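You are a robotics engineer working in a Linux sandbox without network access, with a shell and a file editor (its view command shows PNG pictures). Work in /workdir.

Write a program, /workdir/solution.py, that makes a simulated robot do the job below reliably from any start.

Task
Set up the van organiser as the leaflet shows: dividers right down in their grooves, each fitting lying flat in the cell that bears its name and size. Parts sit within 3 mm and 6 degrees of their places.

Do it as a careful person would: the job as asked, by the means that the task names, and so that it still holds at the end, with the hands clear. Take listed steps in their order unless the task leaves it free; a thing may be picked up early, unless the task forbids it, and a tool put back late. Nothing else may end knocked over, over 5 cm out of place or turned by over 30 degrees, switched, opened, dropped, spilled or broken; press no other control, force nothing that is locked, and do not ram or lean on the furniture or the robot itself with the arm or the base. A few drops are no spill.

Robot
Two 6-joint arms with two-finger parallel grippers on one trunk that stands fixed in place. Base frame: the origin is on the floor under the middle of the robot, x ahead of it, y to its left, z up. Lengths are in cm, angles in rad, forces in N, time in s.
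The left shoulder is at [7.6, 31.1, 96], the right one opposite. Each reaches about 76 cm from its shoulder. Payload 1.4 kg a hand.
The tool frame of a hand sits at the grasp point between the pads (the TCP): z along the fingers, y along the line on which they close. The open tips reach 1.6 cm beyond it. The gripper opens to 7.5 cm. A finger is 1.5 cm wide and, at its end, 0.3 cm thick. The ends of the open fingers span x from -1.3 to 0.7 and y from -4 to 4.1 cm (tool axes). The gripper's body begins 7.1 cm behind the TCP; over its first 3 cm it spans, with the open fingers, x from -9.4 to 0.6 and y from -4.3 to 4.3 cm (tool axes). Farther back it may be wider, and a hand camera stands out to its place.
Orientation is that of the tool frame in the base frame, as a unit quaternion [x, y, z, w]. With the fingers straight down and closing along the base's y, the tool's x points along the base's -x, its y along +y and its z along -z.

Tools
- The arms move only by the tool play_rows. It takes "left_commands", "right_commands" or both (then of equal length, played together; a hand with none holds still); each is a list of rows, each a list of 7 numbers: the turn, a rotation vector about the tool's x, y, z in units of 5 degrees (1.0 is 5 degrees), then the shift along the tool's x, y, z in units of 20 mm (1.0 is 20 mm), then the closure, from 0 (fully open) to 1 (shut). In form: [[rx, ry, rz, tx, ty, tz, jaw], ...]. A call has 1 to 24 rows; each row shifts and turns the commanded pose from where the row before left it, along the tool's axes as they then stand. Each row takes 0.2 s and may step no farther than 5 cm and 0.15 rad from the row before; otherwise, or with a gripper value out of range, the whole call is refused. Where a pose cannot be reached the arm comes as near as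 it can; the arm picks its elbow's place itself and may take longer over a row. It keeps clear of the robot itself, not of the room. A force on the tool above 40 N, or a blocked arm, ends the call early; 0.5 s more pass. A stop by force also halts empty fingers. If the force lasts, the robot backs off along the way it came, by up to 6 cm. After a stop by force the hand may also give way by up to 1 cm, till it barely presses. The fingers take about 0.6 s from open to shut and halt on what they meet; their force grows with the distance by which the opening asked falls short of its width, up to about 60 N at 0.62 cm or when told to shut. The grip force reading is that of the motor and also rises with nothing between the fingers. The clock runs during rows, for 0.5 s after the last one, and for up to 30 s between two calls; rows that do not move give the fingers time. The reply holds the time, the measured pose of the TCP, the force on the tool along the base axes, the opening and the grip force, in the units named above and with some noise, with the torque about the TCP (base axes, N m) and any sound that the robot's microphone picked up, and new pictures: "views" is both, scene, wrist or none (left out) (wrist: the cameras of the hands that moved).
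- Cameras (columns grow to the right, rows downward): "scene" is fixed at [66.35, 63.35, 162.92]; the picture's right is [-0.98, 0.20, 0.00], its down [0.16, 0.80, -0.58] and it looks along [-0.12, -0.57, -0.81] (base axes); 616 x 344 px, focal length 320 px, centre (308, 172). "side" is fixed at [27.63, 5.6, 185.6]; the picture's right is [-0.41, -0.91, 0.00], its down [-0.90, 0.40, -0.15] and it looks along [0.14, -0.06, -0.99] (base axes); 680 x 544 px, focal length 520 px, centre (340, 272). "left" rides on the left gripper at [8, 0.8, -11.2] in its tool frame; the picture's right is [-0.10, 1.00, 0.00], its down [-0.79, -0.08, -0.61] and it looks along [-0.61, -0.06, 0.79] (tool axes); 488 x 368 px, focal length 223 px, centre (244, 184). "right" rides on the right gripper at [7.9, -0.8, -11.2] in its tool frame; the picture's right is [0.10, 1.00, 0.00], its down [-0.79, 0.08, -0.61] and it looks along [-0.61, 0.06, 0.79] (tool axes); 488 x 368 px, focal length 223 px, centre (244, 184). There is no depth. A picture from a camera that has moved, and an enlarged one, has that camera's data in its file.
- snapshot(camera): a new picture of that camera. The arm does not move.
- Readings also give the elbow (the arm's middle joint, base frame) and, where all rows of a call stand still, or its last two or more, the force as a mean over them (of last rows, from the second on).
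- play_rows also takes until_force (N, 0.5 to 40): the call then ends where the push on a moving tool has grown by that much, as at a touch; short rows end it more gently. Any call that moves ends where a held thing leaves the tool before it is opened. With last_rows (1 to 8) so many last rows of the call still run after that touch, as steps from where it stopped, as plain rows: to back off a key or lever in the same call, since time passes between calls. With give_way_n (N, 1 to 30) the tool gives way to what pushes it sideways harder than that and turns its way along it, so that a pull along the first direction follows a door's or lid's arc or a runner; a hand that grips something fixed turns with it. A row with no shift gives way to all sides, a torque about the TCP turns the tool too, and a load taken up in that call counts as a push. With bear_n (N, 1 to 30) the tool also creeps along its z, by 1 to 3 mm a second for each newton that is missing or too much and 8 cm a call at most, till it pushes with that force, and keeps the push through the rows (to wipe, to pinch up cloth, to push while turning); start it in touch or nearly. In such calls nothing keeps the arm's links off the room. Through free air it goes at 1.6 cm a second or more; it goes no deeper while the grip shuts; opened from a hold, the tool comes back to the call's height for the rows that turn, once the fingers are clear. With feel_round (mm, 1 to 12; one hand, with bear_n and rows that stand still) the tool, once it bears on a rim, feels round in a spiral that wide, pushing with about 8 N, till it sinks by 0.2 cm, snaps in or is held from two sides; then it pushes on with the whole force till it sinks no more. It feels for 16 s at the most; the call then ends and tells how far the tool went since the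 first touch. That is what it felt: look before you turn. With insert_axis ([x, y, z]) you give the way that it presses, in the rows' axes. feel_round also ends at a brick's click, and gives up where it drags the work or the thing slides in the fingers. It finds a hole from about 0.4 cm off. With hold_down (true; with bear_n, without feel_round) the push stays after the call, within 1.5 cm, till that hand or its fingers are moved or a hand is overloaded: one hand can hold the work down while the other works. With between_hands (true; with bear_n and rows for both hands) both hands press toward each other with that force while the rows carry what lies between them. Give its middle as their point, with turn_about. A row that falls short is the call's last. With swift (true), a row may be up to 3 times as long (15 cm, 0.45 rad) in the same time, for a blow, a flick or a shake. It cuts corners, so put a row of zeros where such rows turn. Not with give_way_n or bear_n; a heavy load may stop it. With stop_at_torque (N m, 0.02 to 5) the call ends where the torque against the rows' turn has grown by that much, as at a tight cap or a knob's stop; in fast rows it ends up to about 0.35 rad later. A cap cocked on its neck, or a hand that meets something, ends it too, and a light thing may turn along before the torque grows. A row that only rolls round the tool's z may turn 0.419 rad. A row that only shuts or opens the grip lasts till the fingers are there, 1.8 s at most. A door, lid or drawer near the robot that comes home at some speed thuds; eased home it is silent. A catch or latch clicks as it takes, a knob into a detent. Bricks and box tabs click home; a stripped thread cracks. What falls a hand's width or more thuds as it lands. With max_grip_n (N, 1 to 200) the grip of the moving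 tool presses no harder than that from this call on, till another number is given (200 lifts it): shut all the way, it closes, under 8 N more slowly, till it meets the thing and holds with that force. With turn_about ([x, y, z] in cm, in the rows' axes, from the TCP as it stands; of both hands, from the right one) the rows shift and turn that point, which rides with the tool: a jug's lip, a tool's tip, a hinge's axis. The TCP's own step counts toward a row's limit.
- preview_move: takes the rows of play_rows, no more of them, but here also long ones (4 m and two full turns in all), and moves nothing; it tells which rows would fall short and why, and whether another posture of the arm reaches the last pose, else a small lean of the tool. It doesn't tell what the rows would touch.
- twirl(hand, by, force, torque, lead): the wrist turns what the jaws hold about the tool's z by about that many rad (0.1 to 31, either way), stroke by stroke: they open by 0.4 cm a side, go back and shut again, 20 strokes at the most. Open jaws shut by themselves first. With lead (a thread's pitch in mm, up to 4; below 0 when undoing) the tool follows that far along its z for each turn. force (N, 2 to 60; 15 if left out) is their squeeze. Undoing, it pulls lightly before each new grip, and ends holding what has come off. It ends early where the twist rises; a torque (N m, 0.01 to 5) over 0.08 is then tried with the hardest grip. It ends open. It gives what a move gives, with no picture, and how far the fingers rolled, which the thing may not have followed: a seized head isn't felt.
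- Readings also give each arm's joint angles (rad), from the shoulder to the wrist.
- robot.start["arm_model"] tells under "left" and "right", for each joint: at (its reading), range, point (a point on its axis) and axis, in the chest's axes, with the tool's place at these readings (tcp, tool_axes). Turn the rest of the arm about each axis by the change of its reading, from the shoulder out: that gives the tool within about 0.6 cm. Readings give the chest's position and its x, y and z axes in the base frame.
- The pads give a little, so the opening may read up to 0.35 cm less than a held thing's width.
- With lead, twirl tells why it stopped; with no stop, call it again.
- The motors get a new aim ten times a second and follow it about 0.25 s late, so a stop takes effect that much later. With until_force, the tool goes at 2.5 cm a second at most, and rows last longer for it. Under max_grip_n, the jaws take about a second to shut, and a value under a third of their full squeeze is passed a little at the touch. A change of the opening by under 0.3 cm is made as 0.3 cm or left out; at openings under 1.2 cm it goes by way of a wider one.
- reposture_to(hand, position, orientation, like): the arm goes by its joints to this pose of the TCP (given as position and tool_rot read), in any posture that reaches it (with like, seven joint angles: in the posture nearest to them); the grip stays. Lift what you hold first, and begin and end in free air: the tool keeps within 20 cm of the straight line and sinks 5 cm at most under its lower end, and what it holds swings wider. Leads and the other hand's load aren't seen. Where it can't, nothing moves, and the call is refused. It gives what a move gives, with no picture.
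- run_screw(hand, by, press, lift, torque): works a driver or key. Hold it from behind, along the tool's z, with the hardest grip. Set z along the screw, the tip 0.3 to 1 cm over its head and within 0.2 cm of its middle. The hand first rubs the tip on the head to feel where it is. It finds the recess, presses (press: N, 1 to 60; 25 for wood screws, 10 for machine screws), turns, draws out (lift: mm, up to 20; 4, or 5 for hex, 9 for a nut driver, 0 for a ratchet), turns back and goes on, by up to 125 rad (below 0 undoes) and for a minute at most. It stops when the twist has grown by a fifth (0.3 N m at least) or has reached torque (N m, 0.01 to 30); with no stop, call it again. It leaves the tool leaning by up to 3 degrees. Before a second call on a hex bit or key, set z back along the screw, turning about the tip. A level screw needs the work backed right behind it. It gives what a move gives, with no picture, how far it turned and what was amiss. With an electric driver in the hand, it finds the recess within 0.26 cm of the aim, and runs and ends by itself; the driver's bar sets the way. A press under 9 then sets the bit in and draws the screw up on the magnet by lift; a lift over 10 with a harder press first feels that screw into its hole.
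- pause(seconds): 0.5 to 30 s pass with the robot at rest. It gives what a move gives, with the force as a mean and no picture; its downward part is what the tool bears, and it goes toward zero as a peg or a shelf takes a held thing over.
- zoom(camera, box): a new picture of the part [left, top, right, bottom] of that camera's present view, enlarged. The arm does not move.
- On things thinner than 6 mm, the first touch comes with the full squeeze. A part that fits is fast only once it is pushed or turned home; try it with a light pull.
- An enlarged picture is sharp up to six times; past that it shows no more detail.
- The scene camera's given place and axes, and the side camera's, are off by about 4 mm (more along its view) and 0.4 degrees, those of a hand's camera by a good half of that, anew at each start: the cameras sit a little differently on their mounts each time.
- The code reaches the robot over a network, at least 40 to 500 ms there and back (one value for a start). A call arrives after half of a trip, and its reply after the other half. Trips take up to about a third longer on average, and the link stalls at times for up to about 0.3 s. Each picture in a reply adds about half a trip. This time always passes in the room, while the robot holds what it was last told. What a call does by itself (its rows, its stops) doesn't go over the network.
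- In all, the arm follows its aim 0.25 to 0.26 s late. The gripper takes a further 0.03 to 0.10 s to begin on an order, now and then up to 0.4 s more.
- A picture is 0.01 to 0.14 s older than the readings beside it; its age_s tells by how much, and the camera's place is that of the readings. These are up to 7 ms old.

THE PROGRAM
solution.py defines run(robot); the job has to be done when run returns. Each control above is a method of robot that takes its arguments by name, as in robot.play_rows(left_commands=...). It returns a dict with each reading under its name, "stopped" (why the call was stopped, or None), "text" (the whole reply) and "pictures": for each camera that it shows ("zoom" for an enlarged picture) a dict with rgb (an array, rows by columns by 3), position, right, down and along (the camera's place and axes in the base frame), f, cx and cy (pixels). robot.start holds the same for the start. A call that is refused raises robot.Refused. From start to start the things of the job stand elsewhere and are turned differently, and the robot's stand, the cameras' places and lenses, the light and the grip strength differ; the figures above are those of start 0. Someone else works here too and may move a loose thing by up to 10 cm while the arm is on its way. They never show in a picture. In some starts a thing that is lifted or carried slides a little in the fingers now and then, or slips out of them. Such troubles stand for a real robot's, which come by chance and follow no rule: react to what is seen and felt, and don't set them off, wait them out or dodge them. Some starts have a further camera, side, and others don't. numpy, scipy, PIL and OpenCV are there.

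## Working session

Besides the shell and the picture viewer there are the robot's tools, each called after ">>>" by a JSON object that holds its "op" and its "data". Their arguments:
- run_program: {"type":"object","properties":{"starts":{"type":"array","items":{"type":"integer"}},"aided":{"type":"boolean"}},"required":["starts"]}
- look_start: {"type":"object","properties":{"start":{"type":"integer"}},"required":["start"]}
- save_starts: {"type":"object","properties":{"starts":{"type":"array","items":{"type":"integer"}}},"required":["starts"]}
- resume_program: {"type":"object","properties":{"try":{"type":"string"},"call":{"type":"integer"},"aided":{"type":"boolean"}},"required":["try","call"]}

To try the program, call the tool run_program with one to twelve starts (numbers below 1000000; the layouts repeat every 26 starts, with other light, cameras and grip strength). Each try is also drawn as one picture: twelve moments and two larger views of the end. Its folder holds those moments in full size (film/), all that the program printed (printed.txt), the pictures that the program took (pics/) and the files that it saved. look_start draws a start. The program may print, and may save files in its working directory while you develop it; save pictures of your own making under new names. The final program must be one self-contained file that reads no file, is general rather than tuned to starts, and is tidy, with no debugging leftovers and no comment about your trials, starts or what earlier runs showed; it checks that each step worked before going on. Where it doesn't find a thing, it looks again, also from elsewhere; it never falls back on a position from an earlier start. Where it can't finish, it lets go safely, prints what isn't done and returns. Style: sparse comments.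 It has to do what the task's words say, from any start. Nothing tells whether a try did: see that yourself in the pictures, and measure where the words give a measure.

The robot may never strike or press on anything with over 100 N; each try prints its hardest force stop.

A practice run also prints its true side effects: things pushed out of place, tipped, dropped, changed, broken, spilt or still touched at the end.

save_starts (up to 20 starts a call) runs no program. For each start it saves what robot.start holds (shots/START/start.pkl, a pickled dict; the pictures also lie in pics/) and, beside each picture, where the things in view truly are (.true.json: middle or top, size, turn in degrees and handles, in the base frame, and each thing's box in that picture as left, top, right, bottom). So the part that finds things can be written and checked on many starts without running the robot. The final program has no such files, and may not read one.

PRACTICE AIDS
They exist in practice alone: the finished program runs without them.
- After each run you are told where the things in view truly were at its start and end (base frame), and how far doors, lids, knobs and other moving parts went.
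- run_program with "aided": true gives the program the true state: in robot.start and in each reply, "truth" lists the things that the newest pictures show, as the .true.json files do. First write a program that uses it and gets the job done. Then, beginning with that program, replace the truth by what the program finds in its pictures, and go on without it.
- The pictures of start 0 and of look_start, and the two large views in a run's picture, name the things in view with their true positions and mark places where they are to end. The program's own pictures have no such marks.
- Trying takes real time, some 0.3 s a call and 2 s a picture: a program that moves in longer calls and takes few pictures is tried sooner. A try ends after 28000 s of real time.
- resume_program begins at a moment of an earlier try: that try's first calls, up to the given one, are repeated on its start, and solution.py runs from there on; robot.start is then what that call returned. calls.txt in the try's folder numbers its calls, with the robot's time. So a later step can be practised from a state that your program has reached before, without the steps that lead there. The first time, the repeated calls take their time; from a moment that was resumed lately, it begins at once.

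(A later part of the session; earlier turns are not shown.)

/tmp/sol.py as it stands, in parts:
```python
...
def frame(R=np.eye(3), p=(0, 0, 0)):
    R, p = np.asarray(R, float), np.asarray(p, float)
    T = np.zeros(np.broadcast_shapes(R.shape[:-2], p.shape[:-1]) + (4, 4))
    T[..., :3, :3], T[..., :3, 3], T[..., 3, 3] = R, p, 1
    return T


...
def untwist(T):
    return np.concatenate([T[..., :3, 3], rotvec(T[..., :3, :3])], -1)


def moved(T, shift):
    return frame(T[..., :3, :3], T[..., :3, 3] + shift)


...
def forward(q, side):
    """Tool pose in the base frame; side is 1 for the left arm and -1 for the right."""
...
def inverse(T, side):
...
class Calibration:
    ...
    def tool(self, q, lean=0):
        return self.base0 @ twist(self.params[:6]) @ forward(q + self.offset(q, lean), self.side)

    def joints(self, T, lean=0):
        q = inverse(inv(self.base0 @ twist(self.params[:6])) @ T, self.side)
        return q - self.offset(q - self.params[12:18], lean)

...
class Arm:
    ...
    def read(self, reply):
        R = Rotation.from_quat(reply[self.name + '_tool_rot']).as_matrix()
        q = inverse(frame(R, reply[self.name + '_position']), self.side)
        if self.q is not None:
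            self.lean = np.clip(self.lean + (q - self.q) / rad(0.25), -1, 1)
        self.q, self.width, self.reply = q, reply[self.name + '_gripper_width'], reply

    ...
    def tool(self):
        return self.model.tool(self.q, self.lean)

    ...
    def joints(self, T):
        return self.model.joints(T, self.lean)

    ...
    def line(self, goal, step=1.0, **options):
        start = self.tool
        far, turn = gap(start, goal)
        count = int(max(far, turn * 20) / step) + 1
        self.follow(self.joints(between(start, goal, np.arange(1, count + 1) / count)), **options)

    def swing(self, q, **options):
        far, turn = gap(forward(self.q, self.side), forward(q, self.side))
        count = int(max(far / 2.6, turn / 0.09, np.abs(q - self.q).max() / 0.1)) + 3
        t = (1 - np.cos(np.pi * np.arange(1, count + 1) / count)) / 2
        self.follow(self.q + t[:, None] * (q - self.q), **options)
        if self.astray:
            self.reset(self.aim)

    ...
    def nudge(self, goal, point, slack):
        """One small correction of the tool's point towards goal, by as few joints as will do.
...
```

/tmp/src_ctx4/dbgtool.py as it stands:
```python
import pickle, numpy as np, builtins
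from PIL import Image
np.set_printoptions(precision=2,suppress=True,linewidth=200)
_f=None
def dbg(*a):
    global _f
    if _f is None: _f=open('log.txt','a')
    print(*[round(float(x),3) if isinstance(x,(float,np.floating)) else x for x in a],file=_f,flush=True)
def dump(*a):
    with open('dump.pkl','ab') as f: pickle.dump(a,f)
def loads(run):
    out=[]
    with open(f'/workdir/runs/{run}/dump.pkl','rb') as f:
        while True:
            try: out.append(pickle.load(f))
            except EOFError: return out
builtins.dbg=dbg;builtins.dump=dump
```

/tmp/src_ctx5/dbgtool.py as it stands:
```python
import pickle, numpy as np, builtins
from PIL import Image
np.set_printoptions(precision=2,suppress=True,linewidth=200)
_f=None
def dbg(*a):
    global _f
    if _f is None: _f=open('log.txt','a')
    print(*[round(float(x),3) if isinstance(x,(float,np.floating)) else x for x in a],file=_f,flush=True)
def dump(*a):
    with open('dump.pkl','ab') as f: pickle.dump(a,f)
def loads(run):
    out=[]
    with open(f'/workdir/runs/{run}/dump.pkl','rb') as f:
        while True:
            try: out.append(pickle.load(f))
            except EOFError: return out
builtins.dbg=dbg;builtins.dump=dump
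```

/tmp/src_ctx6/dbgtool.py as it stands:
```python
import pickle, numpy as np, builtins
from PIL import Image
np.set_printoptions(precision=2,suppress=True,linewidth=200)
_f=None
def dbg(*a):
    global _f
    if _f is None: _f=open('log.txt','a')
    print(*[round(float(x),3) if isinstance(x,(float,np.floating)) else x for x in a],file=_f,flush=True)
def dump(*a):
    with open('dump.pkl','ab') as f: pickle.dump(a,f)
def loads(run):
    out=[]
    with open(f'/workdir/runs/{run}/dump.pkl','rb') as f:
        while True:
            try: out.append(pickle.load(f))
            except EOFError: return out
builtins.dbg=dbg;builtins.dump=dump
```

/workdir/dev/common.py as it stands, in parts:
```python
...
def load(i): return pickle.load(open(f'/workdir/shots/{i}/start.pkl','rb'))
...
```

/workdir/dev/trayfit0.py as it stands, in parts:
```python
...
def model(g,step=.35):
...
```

```bash
cd /workdir; ls runs | tail -12; for r in runs/02[123]*; do echo == $r; grep -n -B6 "met something" $r/log.txt | cut -c1-220 | head -60; done
```

```text
020_start6
020_start8
021_start1
021_start10
021_start13
021_start21
021_start22
021_start23
021_start25
021_start8
022_start23
023_start23
== runs/021_start1
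259-DONE divider 1 930.5
260-      look right [ 0.4   1.42 -0.54] [ 71  71 127 127] 
261-    69 inspect cross 22 0.90 d [ 0.  -2.   1.6  0.1 -0.1  0.5] ERR [-0.6 -0.7 -0. ] yaw 0.2 tilt 0/0
262-PUT cross 22 left 5.3 from [-16.5 -25.1   1.3] to [ 0.5 30.   1.3] w 2.596 z [ 0.76 -0.24 -0.6 ] 936.3
263-      look left no tray [0 0 0 0] 
264-    70 home cross 22 0.79 d [ 0.7 -0.8 -0.6  0.3 -0.3  0. ] ERR [-1.2  0.2 -0.6] yaw 0.2 tilt 0/0
265:TROUBLE cross 22 the hand met something
--
392-    112 inspect elbow 22 0.89 d [ 0.8 -0.5 -4.4  1.5 -5.7 -2.5] ERR [-0.4  0.  -0.7] yaw 0.2 tilt 20/20
393-PUT elbow 22 right 1.8 from [-17.2  -0.2   1.2] to [ 3.6 -6.1  1.7] w 2.596 z [ 0.59  0.43 -0.68] 1447.9
394-      look right no tray [0 0 0 0] 
395-    113 home elbow 22 0.61 d [-0.1  2.3  0.1  0.2 -0.2 -0.1] ERR [1.  1.6 0.2] yaw 0.1 tilt 21/20
396-      look right no tray [0 0 0 0] 
397-    114 home elbow 22 0.53 d [-0.2  0.9 -0.   0.2  0.3 -0.1] ERR [1.5 2.4 0.4] yaw 0.0 tilt 21/20
398:TROUBLE elbow 22 the hand met something
== runs/021_start10
229-    at [-0.  -0.6  0.2 -0.  -0.1  0.2]
230-    shut 2.46 2.596 [ 0.   0.2  0.4 -0.3 -0.1  0.2]
231-      look right [-0.51 -1.59  0.3 ] [118 118 172 182] 
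232-    60 grip cross 22 0.66 d [-0.5 -0.4 -0.7  0.6 -1.5  0.3] ERR [ 0.1  1.7 -0.7] yaw 0.1 tilt 2/2 tray [0.6 1. ] 0.0/0
233-      look right [-0.36  1.02  0.73] [ 55  55 112 122] 
234-    61 grip cross 22 0.73 d [ 0.4 -0.2  0.3  0.2  0.   0. ] ERR [ 0.7  1.3 -0.4] yaw 0.3 tilt 0/1 tray [1. 1.] 0.0/0
235:TROUBLE placing cross 22 the hand met something
--
260-DONE tee 22 1 882.6
261-      look left no tray [0 0 0 0] 
262-    71 inspect elbow 22 0.85 d [-2.1  0.2  1.6 -0.1 -0.  -1. ] ERR [-0.   0.3 -0. ] yaw -0.0 tilt 0/0
263-PUT elbow 22 left 2.7 from [12.6 32.2  1.3] to [ 3.7 -6.1  1.7] w 2.596 z [ 0.31 -0.43 -0.85] 896.6
264-      look left no tray [ 0  0 47 49] 
265-    72 home elbow 22 0.91 d [ 0.6 -0.5  0.1 -0.2 -0.2  0. ] ERR [0.7 0.1 0.2] yaw -0.0 tilt 0/0
266:TROUBLE elbow 22 the hand met something
== runs/021_start13
509-    144 inspect tee 15 0.85 d [ 2.4  1.5  0.   0.  -0.   0.5] ERR [ 3.  -0.7 -0.4] yaw 0.1 tilt 0/0
510-PUT tee 15 right 2.4 from [  8.4 -36.8   1. ] to [-6.2 -1.1  1.4] w 1.93 z [ 0.61  0.11 -0.78] 1692.7
511-      look right no tray [0 0 0 0] 
512-    145 home tee 15 0.90 d [-2.  -0.1 -0.2 -0.  -0.  -0.1] ERR [ 1.1 -1.2 -0.6] yaw 0.0 tilt 0/0
513-      look right no tray [0 0 0 0] 
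514-    146 home tee 15 0.87 d [-0.9 -0.1 -0.9 -0.   0.3  0.1] ERR [ 0.3 -1.4 -1.6] yaw 0.1 tilt 0/0
515:TROUBLE tee 15 the hand met something
== runs/021_start21
322-    at [ 0.3  0.3  1.1 -0.1  0.  -0.2]
323-    shut 2.5 2.596 [ 0.1  0.   0.9 -0.1  0.1 -0.3]
324-      look left no tray [30 30 65 69] 
325-    92 grip elbow 22 0.67 d [-1.9 -0.7  1.4  0.4 -0.1  1. ] ERR [-0.9 -2.9 -2.5] yaw 0.4 tilt 1/1
326-      look left no tray [ 8  8 41 48] 
327-    93 grip elbow 22 0.50 d [-0.3 -0.1 -0.1  0.1  0.1  0.2] ERR [-0.7 -4.6 -0.5] yaw 1.4 tilt 1/2
328:TROUBLE placing elbow 22 the hand met something
== runs/021_start22
51-      look left [-0.53  1.68  0.01] [102 102 156 181] 
52-      look right [-0.56 -0.79  0.15] [217 226 364 373] 
53-    7 grip divider 0.97 d [ 5.5 -0.  -2.6 -0.  -0.7 -0. ] ERR [-0.3 -0.4 -0.2] yaw -0.1 tilt 1/1 tray [-0.  -0.4] -0.1/0
54-      look left [-0.45  1.13 -0.07] [ 36  36  96 117] 
55-      look right [ 0.76 -0.98  0.2 ] [169 174 308 315] 
56-    8 grip divider 0.98 d [ 0.5 -0.  -0.4 -0.   0.  -0. ] ERR [ 1.5 -0.1 -0.8] yaw 0.1 tilt 4/4 tray [ 1.5 -0.8] -0.1/0
57:TROUBLE placing divider the hand met something
--
257-    67 inspect cross 22 0.86 d [-3.2 -1.8  0.  -0.  -0.  -0.3] ERR [-0.2 -1.1 -0. ] yaw 0.7 tilt 0/0
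258-PUT cross 22 left 1.9 from [-14.8 -29.8   1.3] to [ 4.8 11.8  1.7] w 2.596 z [ 0.34 -0.36 -0.87] 855.4
259-      look left no tray [0 0 0 0] 
260-    68 home cross 22 0.77 d [ 0.5 -0.7 -0.3 -0.2 -0.1 -0.3] ERR [-0.5 -1.9 -0.3] yaw 0.4 tilt 0/0
261-      look left no tray [0 0 0 0] 
262-    69 home cross 22 0.74 d [ 0.8  0.1  0.1 -0.   0.  -0.1] ERR [-0.1 -2.5 -0.2] yaw 0.3 tilt 0/0
263:TROUBLE cross 22 the hand met something
264-      look right [-1.37  1.75 -1.9 ] [ 49  51 102 107] 
265-    70 inspect cross 22 0.91 d [-0.5  1.1  0.2  0.2  0.1  0.2] ERR [ 0.6 -1.5 -0. ] yaw 0.5 tilt 0/0
266-PUT cross 22 left 5.2 from [-14.7 -29.9   1.3] to [ 4.8 11.8  1.7] w 2.596 z [ 0.43 -0.56 -0.71] 895.4
267-      look left no tray [0 0 0 0] 
268-    71 home cross 22 0.78 d [ 0.2 -1.  -0.4 -0.1 -0.1 -0. ] ERR [-0.1 -2.2 -0.4] yaw 0.5 tilt 0/0
269:TROUBLE cross 22 the hand met something
--
297-    down [-0.2 -0.5  0.2  0.   0.  -0.3] [1.8, -0.2, 2.8]
298-      look right [-3.02  0.09  0.4 ] [ 82  87 198 210] 
299-    82 inspect cross 22 0.81 d [-1.7 -1.2 -0.  -0.   0.  -0.8] ERR [ 1.3 -0.2 -0. ] yaw 0.2 tilt 0/0
300-PUT cross 22 left 2.4 from [-14.7 -30.1   1.3] to [ 4.9 11.8  1.7] w 2.596 z [ 0.16 -0.5  -0.85] 1008.4
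301-      look left no tray [0 0 0 0] 
302-    83 home cross 22 0.79 d [-1.8 -1.9 -0.3  0.3  0.1 -0. ] ERR [-0.4 -2.  -0.4] yaw 0.2 tilt 0/0
303:TROUBLE cross 22 the hand met something
== runs/021_start23
519-      look right [ 9.36  1.15 -0.4 ] [ 91  94 153 160] 
520-SHOVED -0.915 -0.111 -0.002 True
521-    159 home coupling 22 0.81 d [-8.4 -1.3 -0.   0.   0.3 -0. ] ERR [ 0.7 -1.  -0.1] yaw 0.4 tilt 0/0 tray [ 0.  -1.3] 0.3/0
522-      look right [0.72 0.59 0.84] [ 57  60 109 113] 
523-    160 home coupling 22 0.80 d [ 0.5 -0.   0.1 -0.   0.2 -0.1] ERR [ 0.2 -1.2  0. ] yaw 0.3 tilt 0/0 tray [-0.  -1.4] 0.3/0
524-    at [ 6.4 -0.2  3.4  0.4 -0.5 -0. ]
525:TROUBLE coupling 22 the hand met something
== runs/021_start25
74-PUT divider right 4.3 from [-8.5 26.5  1.8] to [ 5.  -3.   2.2] w 0.2 z [ 0.76 -0.   -0.65] 345.8
75-      look right no tray [ 0  0 82 94] 
76-    14 home divider 0.80 d [ 0.2  0.8  0.6  0.4  0.  -0.2] ERR [-0.1  1.4  0.3] yaw -0.1 tilt 0/0
77-      look right no tray [ 0  0 57 57] 
78-    15 home divider 0.79 d [-0.  -0.  -0.1  0.4 -0.1  0.1] ERR [-0.1  1.4  0.2] yaw -0.0 tilt 0/0
79-    at [ 6.6 -2.8  3.4  0.1  0.1  0. ]
80:TROUBLE divider the hand met something
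== runs/021_start8
== runs/022_start23
== runs/023_start23grep: runs/022_start23/log.txt: No such file or directory
grep: runs/023_start23/log.txt: No such file or directory
```

```bash
cd /workdir; ls runs/021_start22 runs/022_start23; grep -n "" runs/021_start22/calls.txt | awk 'NR<4' | cut -c1-400; awk '{ if ($0 ~ /8[5-9][0-9]\./) print }' runs/021_start22/calls.txt | cut -c1-300 | head -60
```

```text
runs/021_start22:
calls.txt
dump.pkl
film
film.png
log.txt
n
pics
printed.txt
solution.py

runs/022_start23:
calls.txt
film
film.png
pics
printed.txt
solution.py
1:1 5.3 s play_rows
2:2 9.7 s play_rows
3:3 10.5 s play_rows
473 850.2 s play_rows
474 851.4 s play_rows
475 854.6 s play_rows
476 855.4 s play_rows
477 855.7 s zoom
478 860.7 s play_rows
479 866.2 s play_rows
480 870.4 s play_rows
481 871.2 s play_rows
482 871.4 s zoom
483 873.8 s play_rows
484 874.6 s play_rows
485 875.4 s play_rows
486 875.6 s zoom
487 877.9 s play_rows
488 878.7 s play_rows
489 880.9 s play_rows
490 886.4 s play_rows
491 890.4 s play_rows
492 894.6 s play_rows
493 895.4 s play_rows
494 895.6 s zoom
1069 1855.2 s play_rows
1070 1858.0 s play_rows
1071 1858.8 s play_rows
1072 1859.0 s zoom
1073 1864.7 s play_rows
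1074 1869.3 s play_rows
1075 1870.1 s play_rows
1076 1871.3 s zoom
1077 1875.4 s play_rows
1078 1876.2 s play_rows
1079 1877.5 s zoom
1080 1882.6 s play_rows
1081 1883.4 s play_rows
1082 1883.6 s zoom
1083 1888.8 s play_rows
1084 1889.5 s play_rows
1085 1890.6 s zoom
1086 1895.6 s play_rows
1087 1896.4 s play_rows
1088 1897.5 s zoom
```

```bash
cd /workdir; cat > dev/u1.py <<'E'
import sys; sys.path[:0]=['/workdir/src','/workdir/dev']
from dbgtool import *
from h_job import *
import gc
def stream(run):
    with open(f'/workdir/runs/{run}/dump.pkl','rb') as f:
        while True:
            try: yield pickle.load(f)
            except EOFError: return
if __name__=='__main__':
  for a in sys.argv[1:]:
    run,ns=a.split(':');ns=list(map(int,ns.split(',')))
    for e in stream(run):
        if e[0]=='look': last=e[1:5]
        if e[0]=='note' and e[6] in ns: print(run,e[6],e[7],e[8],last[0],last[1],last[2], forward(last[1],1 if last[0]=='left' else -1)[:3,3])
E
python3 dev/u1.py 021_start22:8,68,69,71,83 021_start1:70,113,114 021_start10:61,72 021_start13:145,146 021_start21:93 021_start25:14,15 021_start23:160
```

```text
021_start22 8 grip divider right [ 0.09  0.81  1.13  0.92  0.79 -1.87] [ 1.    1.   -1.   -0.36 -1.   -1.  ] [ 58.45 -16.27  90.05]
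021_start22 68 home cross 22 left [ 1.03  1.2   0.66  0.71  1.67 -0.07] [ 1.  1. -1. -1.  1.  1.] [ 38.97 -21.47  81.97]
021_start22 69 home cross 22 left [ 1.04  1.21  0.75  0.6   1.67 -0.08] [ 1.    0.86  1.   -1.    0.43 -1.  ] [ 38.64 -21.56  78.92]
021_start22 71 home cross 22 left [ 1.03  1.21  0.77  0.33  1.63 -0.1 ] [ 1.    1.   -1.   -0.79  1.    1.  ] [ 41.65 -25.94  81.62]
021_start22 83 home cross 22 left [ 0.97  1.13  0.82  0.6   1.4  -0.61] [ 1.    1.   -1.   -0.77 -0.97  1.  ] [ 40.5  -20.59  81.65]
021_start1 70 home cross 22 left [1.2  1.22 0.77 0.46 2.23 0.8 ] [ 0.96  0.66 -0.29 -1.    0.71  0.91] [ 35.92 -26.5   81.01]
021_start1 113 home elbow 22 right [ 0.73  0.34  2.54 -0.59  1.63 -0.03] [ 1.    0.98  0.85 -0.83  1.    1.  ] [34.92 -5.42 79.55]
021_start1 114 home elbow 22 right [ 0.74  0.46  2.55 -0.72  1.63 -0.03] [ 0.91  0.96  1.   -1.   -0.83  0.57] [35.2  -5.11 77.31]
021_start10 61 grip cross 22 right [ 0.63  1.17  0.84  0.72  1.15 -0.91] [-0.13  1.    0.42 -0.73 -0.98  1.  ] [50.9   7.15 78.07]
021_start10 72 home elbow 22 left [-0.02  0.92  1.22  0.64  1.11 -1.06] [-1.   -1.    1.   -1.   -1.    0.94] [59.22 27.06 80.38]
021_start13 145 home tee 15 right [-0.11  1.15  0.88  0.52  1.4  -0.17] [-1.   -0.93  0.74 -0.83 -0.95  1.  ] [ 66.45 -34.44  79.01]
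021_start13 146 home tee 15 right [-0.11  1.15  0.97  0.39  1.4  -0.18] [-1.   -0.18 -0.74 -0.86  0.6   0.08] [ 66.6  -34.62  77.26]
021_start21 93 grip elbow 22 left [ 0.81  1.14  0.96  0.61  1.12 -0.68] [ 1.    0.98  1.   -1.   -0.99 -0.97] [ 41.69 -14.45  76.94]
021_start25 14 home divider right [1.03 1.25 0.63 0.7  2.27 0.85] [ 1.    1.   -1.    0.5   0.88  1.  ] [44.71 18.68 82.5 ]
021_start25 15 home divider right [1.04 1.33 0.59 0.68 2.28 0.87] [ 0.9  -0.02 -0.22  1.    0.77  0.89] [44.39 19.04 79.34]
021_start23 160 home coupling 22 right [ 0.04  1.05  1.01  0.75  1.56 -0.03] [ 1.   -1.    0.97 -0.93  0.41 -0.86] [ 59.   -28.14  78.83]
```

```bash
cd /workdir; cp -r src /tmp/src_ctx7; cat > solution.py <<'E'
import sys; sys.path[:0]=['/workdir/src','/workdir/dev']
from dbgtool import *
from h_job import *
def run(robot):
    arms={n:Arm(robot,n,np.eye(4)) for n in ('left','right')}
    for a in arms.values():
        def wrap(a):
            s=a.send
            def send(aims,rest=1,**o):
                q0=a.q.copy();s(aims,rest,**o)
                if a.talk: dbg('   moved',np.degrees(a.q-q0).round(2),'lag',np.degrees(a.aim-a.q).round(2),a.reply[a.name+'_wrist_force'])
            a.send=send
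        a.talk=False;wrap(a)
    for name,q in (('left',[1.03,1.2,0.66,0.71,1.67,-0.07]),('left',[1.03,1.21,0.77,0.33,1.63,-0.1]),('left',[-0.02,0.92,1.22,0.64,1.11,-1.06]),('right',[1.03,1.25,0.63,0.7,2.27,0.85]),('right',[-.11,1.15,.88,.52,1.4,-.17])):
        a=arms[name];q=np.array(q);T=moved(a.model.tool(q),EZ*4)
        if name=='right' and arms['left'].closure: arms['left'].closure=0;arms['left'].talk=False;arms['left'].swing(inverse(frame(DOWN,(23,48,100)),1))
        a.closure=.5;a.talk=False;q=a.joints(T);up=q-[0,.15,0,0,0,0]
        a.swing(np.r_[a.q[0],up[1:]]);a.swing(up);a.swing(q);a.talk=True
        dbg('AT',name,a.q,np.degrees(a.lag).round(2))
        for d in (2.5,5):
            G=moved(T,-EZ*d);a.line(G,.7)
            for k in range(6):
                dbg('  err',(untwist(inv(G)@a.tool)*[10,10,10,57,57,57]).round(1))
                try:
                    if a.nudge(G,EZ,np.array((0.1, 0.1, 0.15, 0.03, 0.03, 0.02))): break
                except Trouble: dbg('TROUBLE');break
        a.talk=False;a.swing(up)
E
```

```text
(no output)
```

>>> {"op": "run_program", "data": {"starts": [22], "aided": true}}

```text
start 22: the program crashed; ended at 13 s after 4 calls; force stops 0; side effects: none; picture: runs/024_start22/film.png
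truly, at the start (base frame, cm): large cross middle [52.8, -37.1, 74.1], turned 172.0 degrees; yellow divider middle [47.8, 47.0, 75.0], turned -90.0 degrees; large tee middle [71.6, -37.8, 73.3], turned -170.0 degrees; yellow divider middle [47.8, 43.6, 75.0], turned -90.0 degrees; large elbow middle [69.9, 41.7, 74.5], turned -140.0 degrees; yellow divider middle [47.8, 40.2, 75.0], turned -90.0 degrees; large coupling middle [40.6, -15.0, 74.5], turned -11.0 degrees; small coupling middle [63.2, 30.7, 74.2], turned -107.0 degrees; yellow divider middle [47.8, 36.8, 75.0], turned -90.0 degrees; small elbow middle [63.6, -18.5, 74.2], turned -174.0 degrees; yellow divider middle [47.8, 33.4, 75.0], turned -90.0 degrees; small tee middle [75.6, -25.3, 73.0], turned -149.0 degrees; yellow divider middle [47.8, 30.0, 75.0], turned -90.0 degrees; small cross middle [50.7, -20.3, 74.2], turned 72.0 degrees; van organiser middle [56.3, 7.0, 75.2], turned -90.0 degrees; organiser kit board middle [55.3, 7.0, 73.2], turned -90.0 degrees
truly, at the end (base frame, cm): large cross middle [52.8, -37.1, 74.1], turned 172.0 degrees; yellow divider middle [47.8, 47.0, 75.0], turned -90.0 degrees; large tee middle [71.6, -37.8, 73.3], turned -170.0 degrees; yellow divider middle [47.8, 43.6, 75.0], turned -90.0 degrees; large elbow middle [69.9, 41.7, 74.5], turned -140.0 degrees; yellow divider middle [47.8, 40.2, 75.0], turned -90.0 degrees; large coupling middle [40.6, -15.0, 74.5], turned -11.0 degrees; small coupling middle [63.2, 30.7, 74.2], turned -107.0 degrees; yellow divider middle [47.8, 36.8, 75.0], turned -90.0 degrees; small elbow middle [63.6, -18.5, 74.2], turned -174.0 degrees; yellow divider middle [47.8, 33.4, 75.0], turned -90.0 degrees; small tee middle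 [75.6, -25.3, 73.0], turned -149.0 degrees; yellow divider middle [47.8, 30.0, 75.0], turned -90.0 degrees; small cross middle [50.7, -20.3, 74.2], turned 72.0 degrees; van organiser middle [56.3, 7.0, 75.2], turned -90.0 degrees; organiser kit board middle [55.3, 7.0, 73.2], turned -90.0 degrees
Traceback (most recent call last):
  File "solution.py", line 18, in run
    a.swing(np.r_[a.q[0],up[1:]]);a.swing(up);a.swing(q);a.talk=True
                                  ~~~~~~~^^^^
  File "/workdir/src/c_arm.py", line 201, in swing
    self.follow(self.q + t[:, None] * (q - self.q), **options)
    ~~~~~~~~~~~^^^^^^^^^^^^^^^^^^^^^^^^^^^^^^^^^^^^^^^^^^^^^^^
  File "/workdir/src/c_arm.py", line 184, in follow
    self.send(aims, **options)
    ~~~~~~~~~^^^^^^^^^^^^^^^^^
  File "solution.py", line 10, in send
    q0=a.q.copy();s(aims,rest,**o)
                  ~^^^^^^^^^^^^^^^
  File "/workdir/src/c_arm.py", line 154, in send
    raise Trouble('the arm was stopped')
a_base.Trouble: the arm was stopped
```

```bash
cd /workdir; cat runs/024_start22/log.txt | cut -c1-1200
```

```text
STOP left None "clock: 12.6\nleft_position: [54.59, -8.72, 94.75]\nleft_tool_rot: [0.323, 0.876, -0.07, 0.352]\nleft_wrist_force: [2.1, -1.7, -2.4]\nleft_torque: [-0.01, 0.0, 0.1]\nleft_gripper_width: 3.79\nleft_grip_force: 0.1\nleft_joint angles: [0.703, 1.068, 0.0, 0.469, 0.874, 1.672, -0.042]\nleft_elbow: [25.19, 13.68, 108.7]\nleft hand out of reach, approached as far as the arm can: row 11 (row 11: the arm would meet the other arm; short by 3.4 cm and 0.052 rad)\nright_position: [30.73, -13.09, 98.25]\nright_tool_rot: [-0.004, 1.0, 0.013, 0.002]\nright_wrist_force: [0.3, -0.4, -0.6]\nright_torque: [0.0, 0.0, -0.01]\nright_gripper_width: 7.5\nright_grip_force: 0.0\nright_joint angles: [0.517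, 0.232, 0.0, 1.553, 1.339, 1.55, 0.508]\nright_elbow: [13.0, -26.0, 121.68]\nleft joints allow a turn about the tool's z of: [0.0, -2.094]\nchest position: [-0.0, -0.01, 96.0]\nchest axes: [[1.0, 0.0, 0.0], [0.0, 1.0, 0.0], [0.0, 0" [ 0.7   1.08  0.46  0.88  1.67 -0.04] [ 1.04  1.03  0.48  0.86  1.65 -0.05]
REFUSED it found no way there; nothing moved
```

```bash
cd /workdir; python3 - <<'E'
s=open('solution.py').read()
s=s.replace("    for name,q in ((","    for a in arms.values(): a.swing(inverse(frame(DOWN,(23,48*a.side,100)),a.side))\n    for name,q in ((")
open('solution.py','w').write(s)
E
```

```text
(no output)
```

>>> {"op": "run_program", "data": {"starts": [22], "aided": true}}

```text
start 22: the program ran to its end; ended at 144 s after 78 calls; force stops 0; side effects: none; picture: runs/025_start22/film.png
truly, at the start (base frame, cm): large cross middle [52.8, -37.1, 74.1], turned 172.0 degrees; yellow divider middle [47.8, 47.0, 75.0], turned -90.0 degrees; large tee middle [71.6, -37.8, 73.3], turned -170.0 degrees; yellow divider middle [47.8, 43.6, 75.0], turned -90.0 degrees; large elbow middle [69.9, 41.7, 74.5], turned -140.0 degrees; yellow divider middle [47.8, 40.2, 75.0], turned -90.0 degrees; large coupling middle [40.6, -15.0, 74.5], turned -11.0 degrees; small coupling middle [63.2, 30.7, 74.2], turned -107.0 degrees; yellow divider middle [47.8, 36.8, 75.0], turned -90.0 degrees; small elbow middle [63.6, -18.5, 74.2], turned -174.0 degrees; yellow divider middle [47.8, 33.4, 75.0], turned -90.0 degrees; small tee middle [75.6, -25.3, 73.0], turned -149.0 degrees; yellow divider middle [47.8, 30.0, 75.0], turned -90.0 degrees; small cross middle [50.7, -20.3, 74.2], turned 72.0 degrees; van organiser middle [56.3, 7.0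, 75.2], turned -90.0 degrees; organiser kit board middle [55.3, 7.0, 73.2], turned -90.0 degrees
truly, at the end (base frame, cm): large cross middle [52.8, -37.1, 74.1], turned 172.0 degrees; yellow divider middle [47.8, 47.0, 75.0], turned -90.0 degrees; large tee middle [71.6, -37.8, 73.3], turned -170.0 degrees; yellow divider middle [47.8, 43.6, 75.0], turned -90.0 degrees; large elbow middle [69.9, 41.7, 74.5], turned -140.0 degrees; yellow divider middle [47.8, 40.2, 75.0], turned -90.0 degrees; large coupling middle [40.6, -15.0, 74.5], turned -11.0 degrees; small coupling middle [68.5, 35.7, 74.2], turned -107.0 degrees; yellow divider middle [47.8, 36.8, 75.0], turned -90.0 degrees; small elbow middle [63.6, -18.5, 74.2], turned -174.0 degrees; yellow divider middle [47.8, 33.4, 75.0], turned -90.0 degrees; small tee middle [75.6, -25.3, 73.0], turned -149.0 degrees; yellow divider middle [47.8, 30.0, 75.0], turned -90.0 degrees; small cross middle [50.7, -20.3, 74.2], turned 72.0 degrees
```

```bash
cd /workdir; cat runs/025_start22/log.txt | cut -c1-600
```

```text
AT left [ 1.03  1.23  0.41  0.89  1.67 -0.07] [[-0.37 -1.46 -0.42 -0.91 -0.9  -0.74]
 [ 0.39  0.91  0.84  0.62  0.97  0.82]]
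   moved [ 0.13 -1.12 11.85 -7.08  0.03  0.13] lag [ 0.67 -2.27  0.   -0.72  1.06  0.88] [10.8, -17.1, -1.0]
  err [11.9  1.   9.7  0.1  1.6  0. ]
TROUBLE
   moved [ 0.03  0.15  2.53 -3.9   0.25 -0.03] lag [ 0.64 -2.36  1.79 -1.91  0.83  0.98] [9.6, -14.0, -1.9]
  err [ 0.1  2.9 -0.3 -0.1  0.4 -0. ]
   moved [ 0.06 -0.28  0.87 -0.7  -0.45  0.02] lag [ 0.25 -1.23 -0.09 -0.35 -1.37  0.64] [5.0, -8.0, -0.5]
  err [ 1.2  1.7  0.9  0.   0.3 -0. ]
   moved [ 0.02  0.05 -0.22  0.12 -0.33  0.12] lag [ 0.23 -1.28 -0.36 -0.47 -1.14  0.53] [4.2, -7.0, -1.3]
  err [ 0.3  0.7  0.5  0.3  0.2 -0.1]
AT left [ 1.03  1.15  0.71  0.44  1.63 -0.1 ] [[-0.23 -2.32 -0.65 -1.48 -0.93 -0.62]
 [ 0.39  1.31  1.21  0.91  0.88  0.82]]
   moved [ 0.06  1.61  2.44 -4.05 -0.13 -0.09] lag [ 0.48  1.97  0.7  -1.15 -0.92 -0.01] [1.1, 0.1, 3.0]
  err [-3.7  1.6 -2.7 -0.1 -0.5 -0.1]
   moved [-0.05  0.01  1.72 -1.   -0.55 -0.04] lag [ 0.37  1.18  0.32 -1.32 -0.72  0.02] [2.0, -3.7, 3.1]
  err [ 5.4 -0.9  1.1  0.5  0.2 -0.1]
   moved [ 0.01 -0.04 -0.23 -0.21 -0.05 -0.01] lag [ 0.32  1.22 -1.1  -0.92 -0.67  0.03] [-7.1, 13.7, 0.4]
  err [ 2.5 -0.8  0.8  0.5 -0.3 -0.1]
   moved [ 0.01 -0.04  0.02 -0.06  0.35  0.03] lag [ 0.3   1.22 -1.24 -0.86  0.73  0.01] [-7.6, 13.4, 0.2]
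  err [ 2.2 -0.5  0.7  0.4 -0.3 -0.1]
   moved [ 0.    0.16 -1.84  0.37 -0.02  0.03] lag [ 0.3   1.03  0.47 -1.23  0.73 -0.02] [-7.9, 15.9, 1.0]
  err [-9.6  0.9 -2.   0.3 -1.7 -0.2]
   moved [-0.01 -0.03  1.87 -0.73 -0.01  0.01] lag [ 0.31  1.06  0.41 -0.39  0.71 -0.03] [2.3, -4.6, 2.2]
  err [ 1.9 -0.5  1.6  0.4 -0.5 -0.1]
   moved [ 0.02 -0.22  0.36  0.18 -0.04 -0.1 ] lag [ 0.3   1.28 -1.64  1.48  0.75  0.07] [-8.7, 14.1, 0.4]
   moved [ 0.09  2.05 -0.33 -2.37  0.58  0.17] lag [ 0.4   2.02 -0.45 -1.16  0.83  0.18] [-6.5, 10.4, 2.2]
  err [-7.2  0.9 -3.1 -0.  -0.8 -0.1]
   moved [ 0.02  0.26  2.45 -1.3  -0.01  0.02] lag [ 0.31  1.09 -0.01 -0.95  0.69  0.17] [2.5, -1.4, 2.2]
  err [ 9.2 -1.4  2.9  0.2  0.5 -0. ]
   moved [-0.    0.04 -1.58  0.8  -0.02  0.06] lag [ 0.31  1.05 -0.69  1.    0.7   0.11] [-7.1, 13.2, 0.5]
  err [-0.  -0.3  0.4  0.1 -0.3 -0.1]
AT left [-0.02  0.88  1.15  0.76  1.11 -1.06] [[-0.29 -2.22 -0.31 -1.29 -0.9  -0.27]
 [ 0.39  1.57  0.73  0.82  0.86  0.83]]
   moved [-0.    1.61  1.7  -3.97 -0.13  0.44] lag [-0.35  1.3   1.71 -2.01 -1.09  0.68] [0.3, 0.2, 3.0]
  err [-1.4  1.7 -1.1 -0.1  0.2 -0.1]
   moved [ 0.01 -0.09  1.16 -0.36  0.01 -0.1 ] lag [-0.23  1.18  0.68 -0.98 -0.73  0.77] [2.1, 0.6, 2.7]
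  err [ 2.8 -2.8  1.8  0.5  0.6 -0.4]
   moved [ 0.02 -0.09  0.08 -0.09  0.11  0.12] lag [-0.24  1.18 -0.96 -0.89 -0.83  0.54] [-12.9, -1.9, 0.4]
  err [ 2.7 -2.8  1.6  0.4  0.5 -0.4]
   moved [-0.04 -0.02 -0.11 -0.07 -0.12  0.03] lag [-0.19  1.11 -0.97 -0.82 -0.6   0.51] [-8.9, 0.1, 0.7]
  err [ 2.  -1.9  1.2  0.3  0.4 -0.4]
   moved [-0.    0.03 -0.52  0.08 -0.   -0.07] lag [-0.18  1.06 -0.57 -0.9  -0.6   0.58] [-11.6, -0.8, 0.0]
  err [-0.   0.6 -0.1 -0.1  0.2 -0.2]
   moved [-0.02  1.8   2.23 -4.38 -0.14 -0.14] lag [-0.31  1.57  1.37 -1.63 -1.03 -0.3 ] [-0.5, 0.1, 4.3]
  err [-1.7  1.8 -1.8 -0.3  0.   0.1]
   moved [ 0.03 -0.05  0.08 -0.1   0.11  0.03] lag [-0.26  1.19  1.49 -1.26 -0.83 -0.2 ] [1.1, 0.0, 3.0]
  err [-1.7  1.8 -1.7 -0.4  0.   0.1]
   moved [-0.04  0.05 -0.08  0.11 -0.11 -0.04] lag [-0.18  1.08  1.69 -1.36 -0.61 -0.12] [-0.9, -0.2, 3.2]
  err [-1.7  1.9 -1.8 -0.4 -0.   0.1]
   moved [ 0.02  0.06  0.23 -0.05  0.05  0.12] lag [-0.2   1.02  1.58 -1.31 -0.66 -0.24] [1.9, 0.2, 3.0]
  err [-0.4  0.6 -0.8 -0.2  0.1 -0.1]
AT right [1.03 1.26 0.44 0.89 2.28 0.85] [[ 0.02 -1.74 -0.9  -1.02 -1.1  -0.85]
 [ 0.34  1.19  1.16  0.77  0.99  0.67]]
   moved [ 0.03 -2.09  7.73 -6.76 -0.28 -0.07] lag [ 0.48 -0.79  1.47 -1.94 -1.04 -0.93] [4.1, 7.7, 0.8]
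  err [-7.4 -1.5 -4.9  0.1 -0.2  0.3]
   moved [ 0.01  0.04  1.3  -1.07 -0.51  0.02] lag [ 0.29 -0.83  1.8  -2.25 -1.27 -0.72] [1.4, 4.0, 0.7]
  err [-1.4 -1.8 -1.4  0.   0.2  0.1]
   moved [-0.02  0.15 -0.35  0.25 -0.45  0.01] lag [ 0.32 -0.98  2.27 -2.62 -0.92 -0.71] [0.3, 1.6, 0.7]
  err [-1.1 -0.6 -1.8 -0.3  0.6  0.2]
   moved [ 0.02 -0.62  1.32 -1.44 -0.04 -0.38] lag [ 0.29 -0.36  1.07 -1.3  -0.86 -0.76] [4.8, 8.6, 1.6]
  err [-1.5  0.5 -1.6 -0.7  0.3  0.4]
   moved [ 0.03  0.18  0.46 -0.16  0.19  0.03] lag [ 0.25 -0.54  1.35 -1.7   0.98 -0.73] [5.0, 8.2, 1.8]
  err [ 1.8 -0.8  0.2 -0.4  0.4  0.1]
   moved [-0.02  0.26 -0.52  0.24 -0.01 -0.02] lag [ 0.27 -0.8   1.58 -2.07  1.29 -0.68] [-0.8, -4.2, -0.4]
  err [ 0.9 -0.1  0.1 -0.5  0.4  0.2]
   moved [ 0.13  1.1   2.21 -3.3   0.51  0.1 ] lag [ 0.32  1.87  1.11 -1.66  1.14 -0.02] [0.4, -0.3, 4.1]
  err [-3.6  0.9 -4.  -0.4  0.2  0.1]
   moved [ 0.02 -0.12  0.28 -0.56  0.42  0.11] lag [ 0.28  1.3   2.3  -2.45  0.99 -0.13] [0.6, 1.2, 4.3]
  err [-4.8  1.2 -3.5 -0.3 -0.3  0.4]
   moved [ 0.01 -0.08  0.69 -0.63  0.19 -0.06] lag [ 0.27  1.26  1.82 -2.    0.65 -0.07] [1.2, 0.8, 3.5]
  err [-3.2  0.5 -2.  -0.2 -0.5  0.4]
   moved [-0.01 -0.    0.02 -0.12 -0.07 -0.02] lag [ 0.28  1.18  2.02 -2.13  0.72 -0.05] [1.0, 1.9, 3.1]
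  err [-3.3  0.8 -1.9 -0.3 -0.5  0.4]
   moved [ 0.01 -0.06  0.18 -0.16 -0.03 -0.13] lag [ 0.27  1.24  1.97 -2.1   0.75  0.08] [-0.2, -0.4, 4.2]
  err [-3.   0.7 -1.8 -0.3 -0.5  0.4]
   moved [ 0.01  0.04 -0.04  0.06  0.04  0.15] lag [ 0.26  1.14  2.13 -2.27  0.71 -0.07] [-0.6, -0.2, 4.4]
  err [-2.8  0.8 -1.8 -0.3 -0.5  0.4]
   moved [ 0.02 -0.   -0.    0.02  0.01  0.03] lag [ 0.24  1.14  2.25 -2.41  0.7  -0.09] [0.2, 0.1, 4.4]
AT right [-0.1   1.09  0.81  0.64  1.4  -0.17] [[-0.13 -1.92 -0.5  -1.47 -1.04 -0.88]
 [ 0.34  1.86  1.07  0.37  0.94  0.59]]
   moved [-0.04  2.04  4.02 -5.23  0.12 -0.02] lag [-0.52  2.37 -0.14 -0.68  0.84  0.19] [-5.0, 1.6, 3.7]
  err [ 1.5  4.2  0.4 -0.1  0.1 -0.3]
   moved [-0.02  0.64  0.15 -0.36  0.63 -0.12] lag [-0.06  1.03 -0.29 -1.24  1.52  0.31] [1.6, 0.0, 1.4]
  err [ 6.7  2.1  5.3  0.4  0.6 -0.3]
   moved [ 0.04  0.09 -0.25  0.11  0.38  0.05] lag [-0.1   0.94 -2.02  1.7   1.26  0.26] [-8.7, 1.5, -1.3]
  err [ 6.1  1.1  5.3  0.8  0.6 -0.3]
   moved [ 0.02 -0.18  0.17 -0.13  0.25  0.07] lag [-0.1  -2.51 -0.55  0.36  1.13  0.19] [4.8, -0.4, -4.0]
  err [ 5.9  0.5  4.8  1.   0.6 -0.3]
   moved [ 0.1  -0.68  0.36 -0.17  0.07 -0.01] lag [-0.18 -1.97 -0.74  0.39  0.67  0.2 ] [15.7, -2.1, -2.9]
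  err [ 3.1  0.7  1.8  1.2  0.2 -0.4]
   moved [-0.04 -0.06  0.07 -0.15 -0.01  0.09] lag [-0.04 -1.46 -1.2   0.9   0.68  0.12] [4.6, 0.1, -3.6]
  err [ 2.4  0.5  1.6  1.2  0.1 -0.3]
   moved [-0.02  0.03 -0.1   0.08 -0.01 -0.02] lag [-0.02 -1.49 -1.22  0.95  0.7   0.13] [1.2, -0.9, -2.9]
   moved [-0.13  2.4   1.06 -2.94 -1.33 -0.12] lag [-0.41  2.13  0.01 -0.86 -1.13 -0.31] [-2.7, 0.2, 3.5]
  err [ 1.8  2.6  0.8  0.2  0.3 -0.3]
   moved [ 0.06  0.13  0.05 -0.    0.54  0.01] lag [-0.14  1.56 -0.85 -0.86  1.12 -0.32] [-6.3, 0.5, 2.4]
  err [ 3.3  2.4  1.8  0.3  0.5 -0.2]
   moved [ 0.04  0.02 -0.03 -0.04  0.35 -0.07] lag [-0.12  1.54 -0.95 -0.82  1.19 -0.26] [-3.9, 0.6, 2.2]
  err [ 3.3  1.5  1.9  0.7  0.5 -0.3]
   moved [-0.01 -0.07  0.16 -0.1   0.1  -0.04] lag [-0.07  1.61 -1.35  0.87  1.2  -0.22] [0.1, -0.6, 2.4]
  err [ 3.7  1.2  1.9  0.8  0.5 -0.3]
   moved [ 0.04  0.01  0.02 -0.03  0.28  0.08] lag [-0.12  1.6  -1.49  1.03  1.04 -0.3 ] [-8.0, 1.0, 0.1]
  err [ 3.9  0.5  2.   1.   0.6 -0.3]
   moved [ 0.05 -0.01  0.05 -0.04  0.03  0.04] lag [-0.13  1.61 -1.66  1.19  0.71 -0.35] [-7.9, 0.4, 1.3]
  err [ 4.   0.7  2.1  1.1  0.6 -0.3]
   moved [ 0.03  0.09 -0.17  0.08  0.09 -0.12] lag [-0.11  1.52 -1.6   1.23  0.62 -0.23] [-8.4, 0.9, 1.7]
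```

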